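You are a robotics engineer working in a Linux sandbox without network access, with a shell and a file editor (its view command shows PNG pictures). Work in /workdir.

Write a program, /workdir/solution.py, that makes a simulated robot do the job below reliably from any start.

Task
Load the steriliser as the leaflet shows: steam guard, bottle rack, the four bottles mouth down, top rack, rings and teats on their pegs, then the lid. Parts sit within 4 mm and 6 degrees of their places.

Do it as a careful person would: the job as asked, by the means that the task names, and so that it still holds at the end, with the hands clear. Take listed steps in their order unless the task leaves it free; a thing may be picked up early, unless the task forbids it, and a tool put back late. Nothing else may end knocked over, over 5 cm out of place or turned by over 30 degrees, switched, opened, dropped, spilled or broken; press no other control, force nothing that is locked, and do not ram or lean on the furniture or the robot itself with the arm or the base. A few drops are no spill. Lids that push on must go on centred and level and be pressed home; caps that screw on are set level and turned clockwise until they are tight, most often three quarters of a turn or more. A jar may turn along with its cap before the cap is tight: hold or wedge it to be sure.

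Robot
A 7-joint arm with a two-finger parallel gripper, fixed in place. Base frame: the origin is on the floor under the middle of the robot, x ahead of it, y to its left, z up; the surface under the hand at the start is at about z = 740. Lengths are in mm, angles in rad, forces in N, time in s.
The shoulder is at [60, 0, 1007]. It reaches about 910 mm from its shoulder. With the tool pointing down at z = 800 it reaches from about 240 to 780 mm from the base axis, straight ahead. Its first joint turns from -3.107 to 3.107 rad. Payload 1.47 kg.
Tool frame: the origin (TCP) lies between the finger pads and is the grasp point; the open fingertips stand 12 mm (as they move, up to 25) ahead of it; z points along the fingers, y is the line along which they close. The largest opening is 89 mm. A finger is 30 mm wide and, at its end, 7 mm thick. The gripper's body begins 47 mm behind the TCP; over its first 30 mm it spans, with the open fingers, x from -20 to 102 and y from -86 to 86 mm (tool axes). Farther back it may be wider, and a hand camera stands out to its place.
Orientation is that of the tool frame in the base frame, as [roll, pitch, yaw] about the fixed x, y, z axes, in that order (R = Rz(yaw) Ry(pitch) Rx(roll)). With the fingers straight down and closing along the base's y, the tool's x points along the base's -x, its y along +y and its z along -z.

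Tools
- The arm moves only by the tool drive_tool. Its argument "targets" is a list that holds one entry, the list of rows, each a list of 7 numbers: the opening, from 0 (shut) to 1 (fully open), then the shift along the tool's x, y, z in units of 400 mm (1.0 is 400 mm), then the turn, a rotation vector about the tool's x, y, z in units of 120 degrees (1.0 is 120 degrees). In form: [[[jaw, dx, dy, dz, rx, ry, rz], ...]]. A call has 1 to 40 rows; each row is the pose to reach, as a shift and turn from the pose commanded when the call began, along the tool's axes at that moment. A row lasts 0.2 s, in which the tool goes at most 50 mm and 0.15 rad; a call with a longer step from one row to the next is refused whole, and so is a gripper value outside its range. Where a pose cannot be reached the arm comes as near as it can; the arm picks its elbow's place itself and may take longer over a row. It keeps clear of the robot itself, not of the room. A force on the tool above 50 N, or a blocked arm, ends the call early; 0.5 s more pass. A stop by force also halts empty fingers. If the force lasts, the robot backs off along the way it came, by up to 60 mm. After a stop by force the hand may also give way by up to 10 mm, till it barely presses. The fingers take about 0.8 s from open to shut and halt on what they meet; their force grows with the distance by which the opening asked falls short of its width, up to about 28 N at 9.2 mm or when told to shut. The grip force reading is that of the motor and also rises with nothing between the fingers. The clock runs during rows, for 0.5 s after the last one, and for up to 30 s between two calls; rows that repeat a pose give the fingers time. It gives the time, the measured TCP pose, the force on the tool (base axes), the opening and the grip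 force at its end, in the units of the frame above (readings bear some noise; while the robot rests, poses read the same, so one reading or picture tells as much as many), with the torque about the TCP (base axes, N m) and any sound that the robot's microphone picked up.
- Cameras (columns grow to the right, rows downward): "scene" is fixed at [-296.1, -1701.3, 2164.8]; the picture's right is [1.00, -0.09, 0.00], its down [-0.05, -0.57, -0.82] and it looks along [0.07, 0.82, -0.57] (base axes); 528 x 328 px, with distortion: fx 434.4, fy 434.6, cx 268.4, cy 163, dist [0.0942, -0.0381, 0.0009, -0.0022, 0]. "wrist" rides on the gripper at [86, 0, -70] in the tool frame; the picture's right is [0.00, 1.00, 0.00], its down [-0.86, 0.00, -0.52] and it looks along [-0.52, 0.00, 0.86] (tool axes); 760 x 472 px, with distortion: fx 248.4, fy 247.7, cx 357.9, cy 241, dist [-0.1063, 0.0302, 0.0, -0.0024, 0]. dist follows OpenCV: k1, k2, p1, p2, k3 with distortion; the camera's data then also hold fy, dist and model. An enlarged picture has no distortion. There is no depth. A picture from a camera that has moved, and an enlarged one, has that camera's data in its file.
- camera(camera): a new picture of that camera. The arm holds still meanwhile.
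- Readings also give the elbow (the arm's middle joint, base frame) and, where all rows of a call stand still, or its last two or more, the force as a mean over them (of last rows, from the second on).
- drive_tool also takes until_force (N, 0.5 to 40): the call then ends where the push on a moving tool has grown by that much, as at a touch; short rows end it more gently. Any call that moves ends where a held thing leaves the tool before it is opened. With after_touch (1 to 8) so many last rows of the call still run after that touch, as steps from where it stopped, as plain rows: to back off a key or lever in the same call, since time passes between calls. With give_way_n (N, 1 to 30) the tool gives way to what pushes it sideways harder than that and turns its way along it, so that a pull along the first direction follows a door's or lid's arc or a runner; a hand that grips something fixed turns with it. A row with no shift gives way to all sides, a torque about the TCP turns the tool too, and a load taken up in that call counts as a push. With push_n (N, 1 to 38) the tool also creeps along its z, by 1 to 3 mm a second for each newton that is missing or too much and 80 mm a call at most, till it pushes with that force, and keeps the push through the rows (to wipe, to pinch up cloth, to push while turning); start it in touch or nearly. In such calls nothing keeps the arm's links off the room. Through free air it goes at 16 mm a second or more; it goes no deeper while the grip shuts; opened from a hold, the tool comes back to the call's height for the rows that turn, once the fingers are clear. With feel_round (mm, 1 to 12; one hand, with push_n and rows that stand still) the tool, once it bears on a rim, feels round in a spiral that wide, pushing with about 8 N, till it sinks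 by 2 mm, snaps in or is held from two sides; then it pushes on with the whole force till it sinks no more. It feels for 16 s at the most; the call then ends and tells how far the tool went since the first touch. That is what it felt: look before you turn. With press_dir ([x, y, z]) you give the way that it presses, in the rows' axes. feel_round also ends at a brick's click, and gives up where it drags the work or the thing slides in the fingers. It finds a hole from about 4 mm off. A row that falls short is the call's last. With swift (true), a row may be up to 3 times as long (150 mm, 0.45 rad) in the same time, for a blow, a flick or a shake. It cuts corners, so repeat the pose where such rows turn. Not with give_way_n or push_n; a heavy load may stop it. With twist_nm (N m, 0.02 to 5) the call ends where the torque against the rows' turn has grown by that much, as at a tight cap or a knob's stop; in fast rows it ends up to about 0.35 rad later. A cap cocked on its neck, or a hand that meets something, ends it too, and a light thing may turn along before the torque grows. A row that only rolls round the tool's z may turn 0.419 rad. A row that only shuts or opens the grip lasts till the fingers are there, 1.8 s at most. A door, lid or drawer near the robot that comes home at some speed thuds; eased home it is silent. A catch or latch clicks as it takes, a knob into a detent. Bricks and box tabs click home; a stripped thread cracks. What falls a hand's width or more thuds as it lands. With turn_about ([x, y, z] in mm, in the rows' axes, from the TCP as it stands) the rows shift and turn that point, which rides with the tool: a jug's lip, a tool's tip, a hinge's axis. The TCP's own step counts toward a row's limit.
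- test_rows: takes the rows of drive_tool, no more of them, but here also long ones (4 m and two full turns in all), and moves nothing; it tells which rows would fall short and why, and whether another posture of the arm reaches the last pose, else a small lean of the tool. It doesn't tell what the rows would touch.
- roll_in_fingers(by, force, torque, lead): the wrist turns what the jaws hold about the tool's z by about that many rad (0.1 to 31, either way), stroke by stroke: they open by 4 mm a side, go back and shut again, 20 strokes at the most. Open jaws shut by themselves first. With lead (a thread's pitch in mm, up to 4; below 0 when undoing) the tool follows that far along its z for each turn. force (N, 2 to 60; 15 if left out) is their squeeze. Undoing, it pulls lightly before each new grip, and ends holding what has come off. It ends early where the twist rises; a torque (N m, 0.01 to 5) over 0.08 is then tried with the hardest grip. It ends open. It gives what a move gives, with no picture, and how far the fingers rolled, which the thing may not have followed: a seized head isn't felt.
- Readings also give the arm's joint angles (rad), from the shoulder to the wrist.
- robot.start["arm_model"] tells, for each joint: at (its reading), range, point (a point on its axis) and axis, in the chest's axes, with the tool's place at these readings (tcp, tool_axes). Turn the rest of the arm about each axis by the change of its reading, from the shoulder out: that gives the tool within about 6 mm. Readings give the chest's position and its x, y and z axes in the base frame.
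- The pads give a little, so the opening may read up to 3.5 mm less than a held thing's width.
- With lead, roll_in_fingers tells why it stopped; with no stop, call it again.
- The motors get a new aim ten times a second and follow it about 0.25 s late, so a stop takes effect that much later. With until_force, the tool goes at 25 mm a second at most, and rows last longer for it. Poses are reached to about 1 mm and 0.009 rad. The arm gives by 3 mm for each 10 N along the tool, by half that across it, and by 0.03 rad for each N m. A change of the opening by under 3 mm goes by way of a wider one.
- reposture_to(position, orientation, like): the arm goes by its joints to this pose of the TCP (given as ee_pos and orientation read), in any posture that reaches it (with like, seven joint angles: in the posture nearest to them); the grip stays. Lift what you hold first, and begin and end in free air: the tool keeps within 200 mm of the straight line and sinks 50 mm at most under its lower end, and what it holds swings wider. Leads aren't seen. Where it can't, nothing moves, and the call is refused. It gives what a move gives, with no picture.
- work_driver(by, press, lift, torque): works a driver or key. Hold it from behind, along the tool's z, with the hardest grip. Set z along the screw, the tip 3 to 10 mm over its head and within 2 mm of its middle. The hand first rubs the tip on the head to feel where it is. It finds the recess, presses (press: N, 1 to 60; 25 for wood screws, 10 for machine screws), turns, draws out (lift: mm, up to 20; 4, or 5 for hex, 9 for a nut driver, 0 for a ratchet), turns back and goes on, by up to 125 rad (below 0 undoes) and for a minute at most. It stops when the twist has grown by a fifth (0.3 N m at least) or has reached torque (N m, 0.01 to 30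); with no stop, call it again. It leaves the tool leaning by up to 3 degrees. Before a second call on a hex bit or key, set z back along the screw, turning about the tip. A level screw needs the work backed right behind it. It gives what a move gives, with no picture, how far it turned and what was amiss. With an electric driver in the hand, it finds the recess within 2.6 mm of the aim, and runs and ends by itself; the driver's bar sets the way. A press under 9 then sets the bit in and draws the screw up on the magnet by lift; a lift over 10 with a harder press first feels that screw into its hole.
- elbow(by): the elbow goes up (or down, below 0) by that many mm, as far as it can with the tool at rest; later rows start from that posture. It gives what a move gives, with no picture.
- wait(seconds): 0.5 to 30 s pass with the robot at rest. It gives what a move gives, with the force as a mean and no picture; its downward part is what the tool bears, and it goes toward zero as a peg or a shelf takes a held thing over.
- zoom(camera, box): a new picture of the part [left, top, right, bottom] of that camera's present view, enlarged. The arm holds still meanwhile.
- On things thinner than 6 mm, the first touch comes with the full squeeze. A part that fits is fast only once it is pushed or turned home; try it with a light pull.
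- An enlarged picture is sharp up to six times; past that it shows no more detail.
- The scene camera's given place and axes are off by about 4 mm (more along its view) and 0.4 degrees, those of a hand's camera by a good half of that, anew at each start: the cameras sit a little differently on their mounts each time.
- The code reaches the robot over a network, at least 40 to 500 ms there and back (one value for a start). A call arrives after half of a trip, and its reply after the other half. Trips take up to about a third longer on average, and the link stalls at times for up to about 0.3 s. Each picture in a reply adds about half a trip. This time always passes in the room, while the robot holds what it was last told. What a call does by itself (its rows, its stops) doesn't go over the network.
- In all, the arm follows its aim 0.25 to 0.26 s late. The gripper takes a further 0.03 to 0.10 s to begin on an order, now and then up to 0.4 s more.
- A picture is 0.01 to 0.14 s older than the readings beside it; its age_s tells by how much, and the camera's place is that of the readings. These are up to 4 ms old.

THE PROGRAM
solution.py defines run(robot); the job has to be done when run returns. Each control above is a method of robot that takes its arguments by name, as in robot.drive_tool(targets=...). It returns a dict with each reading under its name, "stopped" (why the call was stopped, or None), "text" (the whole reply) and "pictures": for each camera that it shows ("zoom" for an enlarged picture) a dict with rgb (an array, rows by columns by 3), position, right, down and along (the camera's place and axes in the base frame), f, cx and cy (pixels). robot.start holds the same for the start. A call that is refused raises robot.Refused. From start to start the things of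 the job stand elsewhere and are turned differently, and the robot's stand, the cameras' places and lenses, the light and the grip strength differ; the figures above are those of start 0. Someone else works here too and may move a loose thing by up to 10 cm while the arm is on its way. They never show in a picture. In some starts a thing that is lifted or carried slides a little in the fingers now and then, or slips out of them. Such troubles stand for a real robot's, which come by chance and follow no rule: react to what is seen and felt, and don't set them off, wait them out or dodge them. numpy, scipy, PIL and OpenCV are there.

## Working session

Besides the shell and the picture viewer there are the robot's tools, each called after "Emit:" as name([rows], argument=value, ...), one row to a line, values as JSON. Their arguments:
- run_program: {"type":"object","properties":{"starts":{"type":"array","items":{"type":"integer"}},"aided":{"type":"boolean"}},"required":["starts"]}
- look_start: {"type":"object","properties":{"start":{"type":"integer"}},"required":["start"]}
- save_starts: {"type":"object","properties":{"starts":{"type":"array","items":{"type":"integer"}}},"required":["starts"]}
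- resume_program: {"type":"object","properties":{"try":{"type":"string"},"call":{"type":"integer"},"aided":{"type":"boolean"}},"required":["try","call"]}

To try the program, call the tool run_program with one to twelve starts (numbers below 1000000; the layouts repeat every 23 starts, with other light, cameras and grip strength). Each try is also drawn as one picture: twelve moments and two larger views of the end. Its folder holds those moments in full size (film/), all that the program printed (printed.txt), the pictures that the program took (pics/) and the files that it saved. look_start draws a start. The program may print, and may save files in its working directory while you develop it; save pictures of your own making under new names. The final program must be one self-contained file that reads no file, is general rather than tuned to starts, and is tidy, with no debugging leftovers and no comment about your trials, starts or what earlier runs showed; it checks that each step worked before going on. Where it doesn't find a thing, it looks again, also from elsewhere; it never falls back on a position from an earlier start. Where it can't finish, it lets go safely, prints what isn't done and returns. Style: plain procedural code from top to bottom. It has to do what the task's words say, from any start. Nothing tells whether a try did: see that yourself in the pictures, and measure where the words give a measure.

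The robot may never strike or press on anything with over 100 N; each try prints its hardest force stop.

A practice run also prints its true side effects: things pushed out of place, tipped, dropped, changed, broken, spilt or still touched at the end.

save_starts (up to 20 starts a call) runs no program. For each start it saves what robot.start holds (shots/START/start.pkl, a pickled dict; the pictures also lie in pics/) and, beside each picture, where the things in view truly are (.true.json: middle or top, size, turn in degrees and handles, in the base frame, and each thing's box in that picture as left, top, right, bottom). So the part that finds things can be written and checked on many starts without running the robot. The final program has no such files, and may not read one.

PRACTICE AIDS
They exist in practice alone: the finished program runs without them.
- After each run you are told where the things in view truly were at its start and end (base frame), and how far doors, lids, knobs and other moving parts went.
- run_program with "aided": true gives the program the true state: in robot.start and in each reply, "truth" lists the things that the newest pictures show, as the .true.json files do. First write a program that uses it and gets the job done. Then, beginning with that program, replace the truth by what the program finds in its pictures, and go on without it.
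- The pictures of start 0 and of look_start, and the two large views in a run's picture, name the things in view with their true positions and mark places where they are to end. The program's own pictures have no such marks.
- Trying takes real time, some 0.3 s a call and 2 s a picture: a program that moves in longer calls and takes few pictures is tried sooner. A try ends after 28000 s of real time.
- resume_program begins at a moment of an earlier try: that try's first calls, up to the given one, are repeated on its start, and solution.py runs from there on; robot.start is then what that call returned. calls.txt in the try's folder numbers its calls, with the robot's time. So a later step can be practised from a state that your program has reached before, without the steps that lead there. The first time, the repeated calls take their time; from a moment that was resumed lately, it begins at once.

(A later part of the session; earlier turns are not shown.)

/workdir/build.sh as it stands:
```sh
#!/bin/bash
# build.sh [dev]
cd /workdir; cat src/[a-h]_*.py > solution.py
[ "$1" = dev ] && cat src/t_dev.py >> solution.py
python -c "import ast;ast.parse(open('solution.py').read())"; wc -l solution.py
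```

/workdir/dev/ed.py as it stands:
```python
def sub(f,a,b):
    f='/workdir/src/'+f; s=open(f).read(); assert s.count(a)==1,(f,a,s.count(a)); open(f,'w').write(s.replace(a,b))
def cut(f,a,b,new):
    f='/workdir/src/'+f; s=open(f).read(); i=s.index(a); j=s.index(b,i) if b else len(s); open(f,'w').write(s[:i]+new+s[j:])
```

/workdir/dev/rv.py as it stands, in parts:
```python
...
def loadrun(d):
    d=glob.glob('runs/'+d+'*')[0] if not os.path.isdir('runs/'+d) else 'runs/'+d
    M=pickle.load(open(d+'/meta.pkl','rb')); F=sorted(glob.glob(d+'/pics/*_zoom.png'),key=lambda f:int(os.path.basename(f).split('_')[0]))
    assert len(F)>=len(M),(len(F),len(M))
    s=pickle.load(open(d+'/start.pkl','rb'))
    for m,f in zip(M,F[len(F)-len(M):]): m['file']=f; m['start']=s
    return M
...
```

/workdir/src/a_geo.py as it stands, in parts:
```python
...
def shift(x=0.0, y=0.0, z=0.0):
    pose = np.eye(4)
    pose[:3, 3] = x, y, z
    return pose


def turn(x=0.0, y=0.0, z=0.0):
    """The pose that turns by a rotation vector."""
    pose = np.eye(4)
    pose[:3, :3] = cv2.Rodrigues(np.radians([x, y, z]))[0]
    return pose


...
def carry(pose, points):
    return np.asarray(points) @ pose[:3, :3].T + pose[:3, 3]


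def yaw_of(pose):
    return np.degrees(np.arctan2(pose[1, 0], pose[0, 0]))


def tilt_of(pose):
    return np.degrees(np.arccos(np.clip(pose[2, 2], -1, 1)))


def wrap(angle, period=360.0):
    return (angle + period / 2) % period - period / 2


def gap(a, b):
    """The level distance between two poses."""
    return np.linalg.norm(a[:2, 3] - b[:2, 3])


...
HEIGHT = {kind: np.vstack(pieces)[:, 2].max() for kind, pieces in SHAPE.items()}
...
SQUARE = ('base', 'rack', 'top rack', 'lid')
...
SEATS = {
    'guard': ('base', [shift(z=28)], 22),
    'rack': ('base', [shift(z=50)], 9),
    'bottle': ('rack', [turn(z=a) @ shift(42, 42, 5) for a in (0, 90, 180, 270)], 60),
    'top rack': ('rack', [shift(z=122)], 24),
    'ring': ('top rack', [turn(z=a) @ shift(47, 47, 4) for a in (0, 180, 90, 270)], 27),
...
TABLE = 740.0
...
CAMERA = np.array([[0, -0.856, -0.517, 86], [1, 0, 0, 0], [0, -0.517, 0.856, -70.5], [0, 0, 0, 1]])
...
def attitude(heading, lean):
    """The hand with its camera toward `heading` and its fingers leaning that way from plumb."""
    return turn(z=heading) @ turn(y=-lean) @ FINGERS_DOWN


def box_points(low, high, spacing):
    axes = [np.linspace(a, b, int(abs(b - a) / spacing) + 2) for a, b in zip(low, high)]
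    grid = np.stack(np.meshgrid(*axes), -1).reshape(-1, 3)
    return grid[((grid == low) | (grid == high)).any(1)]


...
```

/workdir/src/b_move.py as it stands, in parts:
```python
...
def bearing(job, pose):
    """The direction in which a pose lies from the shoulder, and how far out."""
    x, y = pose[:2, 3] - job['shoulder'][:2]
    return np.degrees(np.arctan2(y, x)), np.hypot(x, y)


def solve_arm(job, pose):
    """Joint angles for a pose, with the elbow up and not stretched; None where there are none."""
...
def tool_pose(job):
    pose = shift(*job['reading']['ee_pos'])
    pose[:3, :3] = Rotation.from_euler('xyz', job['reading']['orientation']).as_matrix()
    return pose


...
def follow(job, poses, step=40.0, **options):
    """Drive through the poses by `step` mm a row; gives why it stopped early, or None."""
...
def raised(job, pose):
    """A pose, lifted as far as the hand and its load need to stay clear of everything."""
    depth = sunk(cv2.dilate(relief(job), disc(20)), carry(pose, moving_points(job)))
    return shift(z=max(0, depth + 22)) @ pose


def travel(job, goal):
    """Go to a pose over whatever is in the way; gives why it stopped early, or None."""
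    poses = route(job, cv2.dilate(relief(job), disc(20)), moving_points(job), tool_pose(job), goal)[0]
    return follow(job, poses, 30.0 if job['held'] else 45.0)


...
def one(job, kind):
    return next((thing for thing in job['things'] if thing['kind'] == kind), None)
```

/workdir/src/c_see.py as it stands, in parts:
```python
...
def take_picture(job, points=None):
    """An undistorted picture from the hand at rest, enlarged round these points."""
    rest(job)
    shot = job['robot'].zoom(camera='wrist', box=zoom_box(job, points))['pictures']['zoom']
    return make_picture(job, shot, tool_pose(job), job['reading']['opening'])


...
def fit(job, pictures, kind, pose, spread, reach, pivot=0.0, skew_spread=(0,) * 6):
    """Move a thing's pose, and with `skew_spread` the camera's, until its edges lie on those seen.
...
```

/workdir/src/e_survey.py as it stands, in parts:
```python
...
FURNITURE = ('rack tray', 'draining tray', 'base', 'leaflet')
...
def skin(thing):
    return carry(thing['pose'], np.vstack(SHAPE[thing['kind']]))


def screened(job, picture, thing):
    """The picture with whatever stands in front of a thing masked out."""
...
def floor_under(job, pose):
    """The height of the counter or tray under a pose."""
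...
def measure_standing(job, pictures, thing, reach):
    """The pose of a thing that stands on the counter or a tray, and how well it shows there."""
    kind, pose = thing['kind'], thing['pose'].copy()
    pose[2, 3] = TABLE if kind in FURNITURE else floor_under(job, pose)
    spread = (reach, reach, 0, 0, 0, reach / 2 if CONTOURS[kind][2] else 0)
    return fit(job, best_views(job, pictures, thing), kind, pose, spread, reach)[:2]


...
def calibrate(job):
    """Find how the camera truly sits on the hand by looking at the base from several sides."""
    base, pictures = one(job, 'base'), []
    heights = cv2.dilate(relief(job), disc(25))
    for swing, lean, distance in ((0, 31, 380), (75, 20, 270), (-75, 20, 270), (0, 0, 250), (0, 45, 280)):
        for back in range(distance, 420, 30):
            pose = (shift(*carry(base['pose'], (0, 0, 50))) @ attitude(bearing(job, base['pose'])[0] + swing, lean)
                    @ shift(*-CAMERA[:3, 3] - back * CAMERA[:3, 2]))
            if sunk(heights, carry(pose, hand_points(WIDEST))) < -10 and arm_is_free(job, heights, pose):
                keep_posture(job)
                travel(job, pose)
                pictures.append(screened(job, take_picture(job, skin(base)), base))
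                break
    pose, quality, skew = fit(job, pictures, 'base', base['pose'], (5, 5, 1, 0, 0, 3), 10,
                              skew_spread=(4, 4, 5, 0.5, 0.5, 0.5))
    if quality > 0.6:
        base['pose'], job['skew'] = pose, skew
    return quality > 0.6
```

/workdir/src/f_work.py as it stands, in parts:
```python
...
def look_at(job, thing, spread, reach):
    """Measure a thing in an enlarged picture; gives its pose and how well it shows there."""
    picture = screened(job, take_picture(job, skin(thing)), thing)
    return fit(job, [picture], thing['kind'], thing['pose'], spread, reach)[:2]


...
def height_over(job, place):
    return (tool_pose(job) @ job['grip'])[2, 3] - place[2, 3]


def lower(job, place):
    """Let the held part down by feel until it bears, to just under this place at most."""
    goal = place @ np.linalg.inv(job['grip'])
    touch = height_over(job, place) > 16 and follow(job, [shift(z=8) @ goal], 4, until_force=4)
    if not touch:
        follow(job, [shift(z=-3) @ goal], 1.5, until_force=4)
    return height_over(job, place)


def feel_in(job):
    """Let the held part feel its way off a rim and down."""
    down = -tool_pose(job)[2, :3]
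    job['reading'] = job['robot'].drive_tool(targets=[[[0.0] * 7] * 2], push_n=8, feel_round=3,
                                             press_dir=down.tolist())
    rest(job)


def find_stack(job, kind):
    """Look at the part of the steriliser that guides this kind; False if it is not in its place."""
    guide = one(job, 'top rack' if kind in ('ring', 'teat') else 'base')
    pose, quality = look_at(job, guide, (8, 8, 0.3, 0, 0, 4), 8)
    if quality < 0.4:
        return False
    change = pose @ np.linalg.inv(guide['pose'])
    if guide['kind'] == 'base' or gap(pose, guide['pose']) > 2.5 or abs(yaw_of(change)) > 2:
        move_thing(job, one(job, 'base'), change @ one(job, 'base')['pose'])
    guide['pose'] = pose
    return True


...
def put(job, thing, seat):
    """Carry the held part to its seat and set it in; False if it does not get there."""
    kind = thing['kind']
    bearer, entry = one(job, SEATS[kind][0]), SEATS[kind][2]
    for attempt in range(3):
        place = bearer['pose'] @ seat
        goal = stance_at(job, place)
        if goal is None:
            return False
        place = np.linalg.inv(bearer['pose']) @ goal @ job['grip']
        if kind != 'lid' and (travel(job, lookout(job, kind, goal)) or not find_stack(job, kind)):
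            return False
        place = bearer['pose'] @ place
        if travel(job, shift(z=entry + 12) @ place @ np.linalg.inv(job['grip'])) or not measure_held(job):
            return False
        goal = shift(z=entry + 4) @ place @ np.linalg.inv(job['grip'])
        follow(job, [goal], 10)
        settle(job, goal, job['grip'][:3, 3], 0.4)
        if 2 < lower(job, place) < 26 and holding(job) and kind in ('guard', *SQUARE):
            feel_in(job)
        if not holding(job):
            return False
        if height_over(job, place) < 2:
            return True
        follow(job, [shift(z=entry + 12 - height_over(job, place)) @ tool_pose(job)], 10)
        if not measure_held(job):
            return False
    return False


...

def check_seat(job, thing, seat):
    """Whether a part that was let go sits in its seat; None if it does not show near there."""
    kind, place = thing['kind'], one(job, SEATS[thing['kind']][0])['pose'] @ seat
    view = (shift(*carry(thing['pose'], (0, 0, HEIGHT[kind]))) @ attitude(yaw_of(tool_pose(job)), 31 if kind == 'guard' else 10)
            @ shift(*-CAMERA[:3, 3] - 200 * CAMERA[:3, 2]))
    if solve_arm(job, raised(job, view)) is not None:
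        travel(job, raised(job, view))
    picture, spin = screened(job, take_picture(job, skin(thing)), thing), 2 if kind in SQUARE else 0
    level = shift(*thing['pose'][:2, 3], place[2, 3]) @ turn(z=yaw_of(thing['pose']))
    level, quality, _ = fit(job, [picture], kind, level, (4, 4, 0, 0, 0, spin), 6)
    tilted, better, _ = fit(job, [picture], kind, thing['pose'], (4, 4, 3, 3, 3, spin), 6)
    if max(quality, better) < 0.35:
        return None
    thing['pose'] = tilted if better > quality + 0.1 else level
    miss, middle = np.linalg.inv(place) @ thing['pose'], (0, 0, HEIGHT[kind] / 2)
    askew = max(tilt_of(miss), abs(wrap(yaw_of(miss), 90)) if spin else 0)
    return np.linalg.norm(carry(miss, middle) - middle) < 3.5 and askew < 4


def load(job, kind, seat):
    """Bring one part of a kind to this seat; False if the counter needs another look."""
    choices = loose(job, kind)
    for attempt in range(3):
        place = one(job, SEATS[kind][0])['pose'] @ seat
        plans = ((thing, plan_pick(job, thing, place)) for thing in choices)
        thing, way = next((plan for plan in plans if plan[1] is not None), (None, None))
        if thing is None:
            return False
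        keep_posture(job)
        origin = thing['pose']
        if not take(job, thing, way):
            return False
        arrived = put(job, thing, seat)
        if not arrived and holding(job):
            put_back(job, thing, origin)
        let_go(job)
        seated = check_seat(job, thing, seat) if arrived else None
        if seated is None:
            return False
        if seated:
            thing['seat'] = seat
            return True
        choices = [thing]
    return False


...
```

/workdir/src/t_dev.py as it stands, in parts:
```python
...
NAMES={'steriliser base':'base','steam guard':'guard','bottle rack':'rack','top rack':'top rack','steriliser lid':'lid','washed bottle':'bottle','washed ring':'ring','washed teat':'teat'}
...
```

```bash
cd /workdir && export OMP_NUM_THREADS=1; cat > dev/acc.py <<'E'
from rv import *
def acc(d):
    M=loadrun(d); base=one(dict(things=M[-1]['things']),'base')['pose']; P={}
    tb=[t for m in M for t in m['truth'] or [] if t['name']=='steriliser base'][-1]
    B=shift(*tb['centre'][:2],740)@turn(z=yaw_of(base)); Bi=np.linalg.inv(B)
    for m in M:
        for t in m['truth'] or []:
            k=NAMES.get(t['name'])
            if k in SEATS and k!=m['held']:
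                c=carry(Bi,t['centre']); seats=[carry(s,(0,0,0))[:2] for s in SEATS[k][1]]
                j=int(np.argmin([np.linalg.norm(c[:2]-s) for s in seats])); e=c[:2]-seats[j]
                if np.linalg.norm(e)<12: P[k,j]=(np.linalg.norm(e),e,wrap(t['yaw']-yaw_of(B),90),t['tilt'])
    s=d
    for k in SEATS:
        s+=' |'+k[:3]+' '+' '.join('%.1f'%P[k,j][0]+('/%.0f°'%P[k,j][2] if k in SQUARE else '')+('t%d'%P[k,j][3] if P[k,j][3] else '') for j in range(4) if (k,j) in P)
    return s
for d in sys.argv[1:]: print(acc(d))
E
python dev/acc.py 014_start33 014_start39 014_start19 014_start20 014_start22 013_start14 013_start15 013_start17 013_start18; grep -A12 "> put rack" runs/014_start33/log.txt runs/014_start19/log.txt | cut -d- -f2- | cut -c1-130 | grep -v "> \|let_go"; grep -A10 "> put top" runs/014_start33/log.txt runs/014_start39/log.txt | cut -d- -f2- | cut -c1-130| grep -v "> \|let_go"
```

```text
014_start33 |gua 1.0 |rac 2.2/-0° |bot 1.4 1.3 1.9 2.1 |top 2.2/-0° |rin 1.8 1.6 1.9 3.2 |tea 1.7 2.4 1.0 |lid 2.0/-0°
014_start39 |gua 1.0 |rac 1.4/-3° |bot 4.4 3.2 1.4 3.5 |top 1.0/-2° |rin 4.3 0.8 0.8 2.7 |tea 0.7 4.2 1.7 |lid 1.0/-2°
014_start19 |gua 1.0 |rac 2.2/0° |bot 2.4 1.5 2.8 1.0 |top 1.0/-2° |rin 0.7 2.6 1.4 2.3 |tea 1.7 2.4 2.4 2.1 |lid 1.4/-1°
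014_start20 |gua 0.0 |rac 1.4/-0° |bot 1.2 1.2 0.8 2.2 |top 1.4/-0° |rin 0.1 2.2 2.1 0.1 |tea 2.2 2.3 2.3 0.1 |lid 2.0/-0°
014_start22 |gua 0.0 |rac 1.0/-1° |bot 1.4 0.8 1.9 0.8 |top 1.0/-1° |rin 1.3 0.8 1.7 2.6 |tea 0.9 1.2 1.1 2.5 |lid 1.0/0°
013_start14 |gua 1.0 |rac 1.0/0° |bot 1.6 0.7 0.7 2.1 |top 1.0/0° |rin 1.6 0.8 0.8 0.7 |tea 1.1 2.5 1.1 |lid 1.4/-1°
013_start15 |gua 0.0 |rac 1.0/-0° |bot 1.1 1.2 1.2 1.1 |top 1.0/-0° |rin 2.5 1.8 2.0 1.1 |tea 2.2 0.9 1.3 |lid 0.0/-0°
013_start17 |gua 2.0 |rac 1.4/0° |bot 1.2 2.8 3.3 1.7 |top 2.2/0° |rin 0.7 1.7 2.0 2.3 |tea 1.5 1.5 2.4 3.8 |lid 1.0/0°
013_start18 |gua 1.0 |rac 1.0/-0° |bot 0.6 1.6 1.6 2.2 |top 1.0/-0° |rin 0.7 2.1 1.4 0.7 |tea 2.2 1.9 1.8 |lid 2.2/-0°
 160 #115 p25    fit base find_stack q0.93 d [-0.2  0.8 -0.1] [ 0.   0.  -0.1] true[ 0.2 -0.7  4.4] tilt 0
 164 #118 p26    fit rack put q0.99 d [-0.3 -0.2 -0.2] [-0.1 -0.1  0. ] true[0.  1.4 1.2] tilt 0
 173 #125 p26  < lower 0.9682747478808551 F [-0.9, 0.2, -1.3] op 12.0
 173 #125 p26  < put True F [-0.9, 0.2, -1.3] op 12.0
 178 #130 p27    fit rack g q0.92 d [0.8 1.  0. ] [ 0.  0. -0.] true[-0.5  0.6  1.9] tilt 0
 178 #130 p27    fit rack g q0.97 d [0.6 1.4 0.5] [-0.5  0.   0.1] true[-0.2 -0.2  0.4] tilt 0
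 178 #130 p27  < check_seat True F [-0.5, 1.0, -0.7] op 88.8
-
 147 #104 p25    fit base find_stack q1.00 d [ 0.2 -0.4  0.1] [0. 0. 0.] true[-0.2  0.5  3.4] tilt 0
 151 #107 p26    fit rack put q0.97 d [0.2 0.1 0.2] [-0.  -0.   0.1] true[-0.5 -0.4  0.5] tilt 0
 159 #114 p26  < lower 0.7721012314250402 F [-1.4, -0.6, -1.4] op 12.2
 159 #114 p26  < put True F [-1.4, -0.6, -1.4] op 12.2
 164 #119 p27    fit rack g q0.86 d [-0.5 -0.4  0. ] [0. 0. 0.] true[-0.4  0.4  0.9] tilt 0
 164 #119 p27    fit rack g q0.86 d [-0.6 -0.3  0.1] [-0.7 -0.5  0.1] true[0.5 0.6 0. ] tilt 0
 164 #119 p27  < check_seat True F [0.4, -0.2, -0.4] op 88.8
 395 #296 p60    fit base find_stack q0.80 d [ 0.2  0.8 -0. ] [0.  0.  0.1] true[ 0.4 -0.6  4.2] tilt 0
 399 #299 p61    fit top rack put q0.88 d [-0.2  0.1  0. ] [-0.1 -0.2 -0. ] true[-0.5  1.3 -0.2] tilt 1
 399 #299 p61    fit top rack put q0.87 d [-0.2  0.1  5. ] [-0.1 -0.2 -0. ] true[-0.5  1.3 -0.2] tilt 1
 407 #306 p61  < lower 21.431009562073882 F [0.2, 0.0, -0.9] op 22.1
 426 #308 p61  < feel_in None F [2.4, 2.7, 5.9] op 22.1
 426 #308 p61  < put True F [2.4, 2.7, 5.9] op 22.1
-
 413 #287 p60    fit base find_stack q0.77 d [ 0.4  1.  -0. ] [ 0.   0.  -0.1] true[-0.8 -1.   3.8] tilt 0
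 417 #290 p61    fit top rack put q0.86 d [-0.   0.1  0. ] [-0.1 -0.  -0. ] true[-0.5  0.2 -0.3] tilt 1
 417 #290 p61    fit top rack put q0.86 d [-0.   0.1  5. ] [-0.1 -0.  -0. ] true[-0.5  0.2 -0.3] tilt 1
 421 #293 p61  < lower 20.411814332492668 F [0.6, 0.4, -0.8] op 21.8
 421 #294 p61  STOP drive_tool stopped in row 2: it sank and bears again, or is held from two sides; the commanded pose is now the
 426 #295 p61  < feel_in None F [-0.2, 0.8, 0.5] op 21.8
 426 #295 p61  < put True F [-0.2, 0.8, 0.5] op 21.8
```

```bash
cd /workdir && export OMP_NUM_THREADS=1; sed -i "s/B=shift(\*tb\['centre'\]\[:2\],740)@turn(z=yaw_of(base))/b0=[one(m,'base')['pose'] for m in M if one(m,'base')][12]; B=shift(*tb['centre'][:2],740)@turn(z=tb['yaw']+np.clip(wrap(yaw_of(b0)-tb['yaw'],90),-.5,.5))/" dev/acc.py; python dev/acc.py 014_start33 014_start39 014_start19 013_start17; grep "top rack g\|top rack find_stack" runs/014_start39/log.txt runs/014_start19/log.txt runs/013_start17/log.txt | cut -d: -f2 | cut -c1-120;  grep -A12 "> put ring" runs/014_start39/log.txt | grep "fit ring\|lower " | cut -c1-130 | grep -v "> lower"
```

```text
014_start33 |gua 1.0 |rac 2.2/-0° |bot 2.1 1.4 1.3 1.9 |top 2.2/-0° |rin 3.2 1.9 1.8 1.7 |tea 1.0 1.7 2.4 |lid 2.0/-0°
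014_start39 |gua 1.0 |rac 1.4/-0° |bot 2.5 1.2 1.6 1.9 |top 1.0/1° |rin 2.2 0.8 2.2 1.5 |tea 2.3 2.2 2.1 |lid 1.0/1°
014_start19 |gua 1.0 |rac 2.2/0° |bot 2.4 1.5 2.9 1.0 |top 1.0/-2° |rin 0.7 2.6 1.4 2.3 |tea 1.7 2.5 2.4 2.1 |lid 1.4/-1°
013_start17 |gua 2.0 |rac 1.4/0° |bot 1.7 1.2 2.8 3.3 |top 2.2/0° |rin 2.3 2.0 0.7 1.7 |tea 3.8 2.3 1.5 1.4 |lid 1.0/0°
 432 #300 p62    fit top rack g q0.77 d [ 0.2 -0.2  0. ] [0. 0. 0.] true[-0.5  0.3 -1.3] tilt 0
 432 #300 p62    fit top rack g q1.00 d [-0.2  0.2 -0.3] [ 0.5 -0.1  0.1] true[-0.2 -0.2  0.1] tilt 0
 462 #322 p67    fit top rack find_stack q0.84 d [-0.4 -0.1 -0. ] [-0.  0. -0.] true[ 0.2 -0.1  0.1] tilt 0
 505 #356 p74    fit top rack find_stack q0.78 d [0.  0.3 0. ] [0.  0.  0.4] true[-0.8 -0.3  0.1] tilt 0
 550 #392 p81    fit top rack find_stack q0.73 d [ 0.4 -1.5 -0. ] [-0.   0.  -0.3] true[-0.2  0.2  0.1] tilt 0
 601 #431 p88    fit top rack find_stack q0.85 d [-0.8  0.8  0. ] [ 0.   0.  -0.4] true[-0.4 -0.7  0.1] tilt 0
 643 #465 p95    fit top rack find_stack q0.79 d [0.1 0.2 0.1] [-0.   0.   2.5] true[-0.4  0.2 -0. ] tilt 0
 691 #505 p102   fit top rack find_stack q0.83 d [ 0.3 -0.1 -0. ] [-0.  0. -0.] true[-0.7  0.3  0. ] tilt 0
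 731 #536 p109   fit top rack find_stack q0.84 d [-0.3 -0.2 -0.1] [-0.  0. -0.] true[-0.4  0.5  0.1] tilt 0
 773 #569 p116   fit top rack find_stack q0.72 d [0.1 0.4 0.1] [-0.   0.  -0.6] true[-0.5  0.1  0. ] tilt 0
 396 #309 p62    fit top rack g q0.99 d [ 0.1 -0.   0. ] [0.  0.  0.1] true[-0.  -0.3 -0.3] tilt 0
 396 #309 p62    fit top rack g q0.99 d [ 0.2 -0.  -0.2] [0.2 0.  0.1] true[-0.1 -0.4 -0.3] tilt 0
 428 #336 p67    fit top rack find_stack q0.86 d [-0.5 -0.1 -0. ] [ 0.   0.  -0.1] true[ 0.4 -0.2 -0.3] tilt 0
 473 #371 p74    fit top rack find_stack q0.79 d [-0.6 -0.1  0.1] [0.  0.  0.2] true[-1.  -0.1 -0.4] tilt 0
 523 #414 p81    fit top rack find_stack q0.77 d [0.9 0.3 0. ] [ 0.   0.  -0.2] true[ 0.1  0.6 -0.5] tilt 0
 570 #449 p88    fit top rack find_stack q0.72 d [ 0.  -0.3  0. ] [ 0.   0.  -0.2] true[ 0.1 -0.2 -0.5] tilt 0
 616 #489 p95    fit top rack find_stack q0.88 d [-0.6  0.9  0. ] [0.  0.  0.2] true[-0.3 -0.1 -0.5] tilt 0
 659 #525 p102   fit top rack find_stack q0.69 d [ 0.1 -0.3 -0.1] [0.  0.  0.3] true[-0.4  0.2 -0.4] tilt 0
 707 #567 p109   fit top rack find_stack q0.86 d [ 0.1 -0.1  0. ] [ 0.   0.  -1.5] true[ 0.4  0.3 -0.5] tilt 0
 745 #601 p116   fit top rack find_stack q0.71 d [ 0.3 -0.7 -0. ] [ 0.   0.  -0.1] true[ 0.1 -0.  -0.5] tilt 0
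 493 #333 p65    fit top rack g q1.00 d [0.3 0.3 0. ] [0. 0. 0.] true[ 0.4  0.2 -0.1] tilt 0
 493 #333 p65    fit top rack g q1.00 d [ 0.4  0.3 -0. ] [ 0.1 -0.1  0. ] true[ 0.4  0.2 -0.3] tilt 0
 524 #356 p70    fit top rack find_stack q0.83 d [-0.1  0.1  0.1] [0.  0.  0.1] true[ 0.5  0.1 -0.2] tilt 0
 580 #395 p77    fit top rack find_stack q0.79 d [-1.1 -0.1  0.1] [ 0.   0.  -0.1] true[ 0.6  0.2 -0.3] tilt 0
 630 #431 p84    fit top rack find_stack q0.73 d [ 0.8 -0.6 -0. ] [ 0.  0. -0.] true[ 0.9 -0.2 -0.3] tilt 0
 754 #519 p104   fit top rack find_stack q0.70 d [-1.5 -0.7  0.1] [ 0.   0.  -0.2] true[ 0.3 -0.1 -0.2] tilt 0
 807 #560 p111   fit top rack find_stack q0.88 d [0.9 0.9 0.1] [ 0.   0.  -0.6] true[-0.6  0.  -0.3] tilt 0
 856 #595 p118   fit top rack find_stack q0.68 d [-0.2 -0.2  0.1] [0.  0.  0.9] true[-0.4  0.3 -0.4] tilt 0
 907 #636 p125   fit top rack find_stack q0.97 d [-0.1 -0.5 -0. ] [ 0.   0.  -0.8] true[ 0.7 -0.2 -0.4] tilt 0
 965 #680 p132   fit top rack find_stack q0.74 d [-0.4 -0.1 -0.1] [0.  0.  0.4] true[ 0.1 -0.1 -0.3] tilt 0
 465 #325 p68    fit ring put q1.00 d [-0.1 -0.1 -0.1] [-0.  0.  0.] true[-0.  -0.  -0.3] tilt 1
 475 #333 p68  < lower -1.6106718452830364 F [-0.2, 1.2, 3.3] op 48.1
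 480 #338 p69    fit ring g q0.99 d [-0.5  1.1  0. ] [ 0.  0. -0.] true[-0.3 -0.5 -0.1] tilt 0
 480 #338 p69    fit ring g q0.99 d [-0.4  1.2  1.8] [-0.5  0.2  0. ] true[-0.4 -0.5 -0.3] tilt 0
 508 #359 p75    fit ring put q1.00 d [-0.2 -0.1 -0.1] [0.1 0.3 0. ] true[-0.1 -0.1 -0.5] tilt 0
 518 #367 p75  < lower -1.5771375582268092 F [0.4, 0.1, 1.6] op 47.9
 523 #372 p76    fit ring g q0.97 d [ 0.5 -0.7  0. ] [ 0.  0. -0.] true[-0.1  0.1 -0.7] tilt 0
 523 #372 p76    fit ring g q0.98 d [ 0.4 -0.8  1.2] [-0.1 -0.6  0. ] true[ 0.1  0.2 -0.3] tilt 0
 553 #395 p82    fit ring put q0.99 d [ 0.  -0.1  0. ] [-0.1 -0.2  0. ] true[ 0.1  0.7 -0.1] tilt 0
 563 #403 p82  < lower -1.5955322708623498 F [-0.2, 0.1, 0.8] op 48.7
 569 #408 p83    fit ring g q1.00 d [-0.9  0.5  0. ] [0. 0. 0.] true[ 0.2  0.1 -0.4] tilt 0
 569 #408 p83    fit ring g q1.00 d [-0.9  0.4  1.8] [-0.  -0.4 -0. ] true[ 0.2  0.2 -0.6] tilt 0
 604 #434 p89    fit ring put q0.99 d [-0.  -0.1 -0. ] [0.4 0.2 0. ] true[-0.7 -0.3 -0.5] tilt 0
 614 #442 p89  < lower -0.9355411350622944 F [0.3, -0.2, 1.7] op 41.2
 619 #447 p90    fit ring g q0.97 d [ 0.5 -3.2  0. ] [0. 0. 0.] true[-0.4 -0.4 -0.4] tilt 0
 619 #447 p90    fit ring g q0.97 d [ 0.6 -3.2  0.8] [-0.1  0.4 -0. ] true[-0.4 -0.4 -0.3] tilt 0
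```

```bash
cd /workdir/dev && python - <<'E'
from ed import *
cut('f_work.py','def check_seat','def load(','''def check_seat(job, thing, seat):
    """Whether a part that was let go sits in its seat; None if it does not show near there."""
    kind, place = thing['kind'], one(job, SEATS[thing['kind']][0])['pose'] @ seat
    middle, spin = (0, 0, HEIGHT[kind] / 2), 2 if kind in SQUARE else 0
    level = shift(*thing['pose'][:2, 3], place[2, 3]) @ turn(z=yaw_of(thing['pose']))
    heading, verdict = yaw_of(tool_pose(job)), None
    for lean, distance in ((31, 200), (31, 160)) if kind == 'guard' else ((10, 200), (31, 240)):
        view = raised(job, aimed(carry(level, (0, 0, HEIGHT[kind])), heading, lean, distance))
        if solve_arm(job, view) is not None:
            travel(job, view)
        picture = screened(job, take_picture(job, skin(thing)), dict(thing, pose=level))
        upright, quality, _ = fit(job, [picture], kind, level, (4, 4, 0, 0, 0, spin), 6)
        tilted, better, _ = fit(job, [picture], kind, level, (4, 4, 4, 4, 4, spin), 8)
        if max(quality, better) > 0.35:
            thing['pose'] = tilted if better > quality + 0.3 else upright
            miss = np.linalg.inv(place) @ thing['pose']
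            askew = max(tilt_of(miss), abs(wrap(yaw_of(miss), 90)) if spin else 0)
            verdict = np.linalg.norm(carry(miss, middle) - middle) < 3.5 and askew < 4
        if verdict:
            break
    return verdict


''')
sub('f_work.py',"screened(job, take_picture(job, skin(thing)), dict(thing, pose=level))","screened(job, take_picture(job, skin(thing)), thing)")
sub('f_work.py',"""    level = shift(*thing['pose'][:2, 3], place[2, 3]) @ turn(z=yaw_of(thing['pose']))
    heading""","""    level = thing['pose'] = shift(*thing['pose'][:2, 3], place[2, 3]) @ turn(z=yaw_of(thing['pose']))
    heading""")
sub('f_work.py',"seated = check_seat(job, thing, seat) if arrived else None","seated = check_seat(job, thing, seat) if arrived or gap(thing['pose'], place) < 10 else None")
sub('f_work.py',"""    if guide['kind'] == 'base' or gap(pose, guide['pose']) > 2.5 or abs(yaw_of(change)) > 2:""","""    if guide['kind'] == 'base' or gap(pose, guide['pose']) > 4:""")
cut('f_work.py','def lower','def feel_in','''def lower(job, place, beyond=3.0):
    """Let the held part down by feel until it bears, to `beyond` under this place at most."""
    goal = place @ np.linalg.inv(job['grip'])
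    touch = height_over(job, place) > 16 and follow(job, [shift(z=8) @ goal], 4, until_force=4)
    if not touch:
        follow(job, [shift(z=-beyond) @ goal], 1.5, until_force=4)
    return height_over(job, place)


''')
sub('f_work.py',"""        if 2 < lower(job, place) < 26 and holding""","""        height = lower(job, place, 0 if bearer['kind'] == 'top rack' else 3)
        if 2 < height < 26 and holding""")
sub('e_survey.py',"""    pose[2, 3] = TABLE if kind in FURNITURE else floor_under(job, pose)
""","""    if pose[2, 3] < TABLE + 15:
        pose[2, 3] = TABLE if kind in FURNITURE else floor_under(job, pose)
""")
sub('e_survey.py',"""            pose = (shift(*carry(base['pose'], (0, 0, 50))) @ attitude(bearing(job, base['pose'])[0] + swing, lean)
                    @ shift(*-CAMERA[:3, 3] - back * CAMERA[:3, 2]))
""","""            pose = aimed(carry(base['pose'], (0, 0, 50)), bearing(job, base['pose'])[0] + swing, lean, back)
""")
sub('a_geo.py','''def box_points''','''def aimed(point, heading, lean, distance):
    """The pose of the hand from which its camera looks straight at a point."""
    return shift(*point) @ attitude(heading, lean) @ shift(*-CAMERA[:3, 3] - distance * CAMERA[:3, 2])


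def box_points''')
E
cd .. && ./build.sh dev
```

```text
1227 solution.py
```

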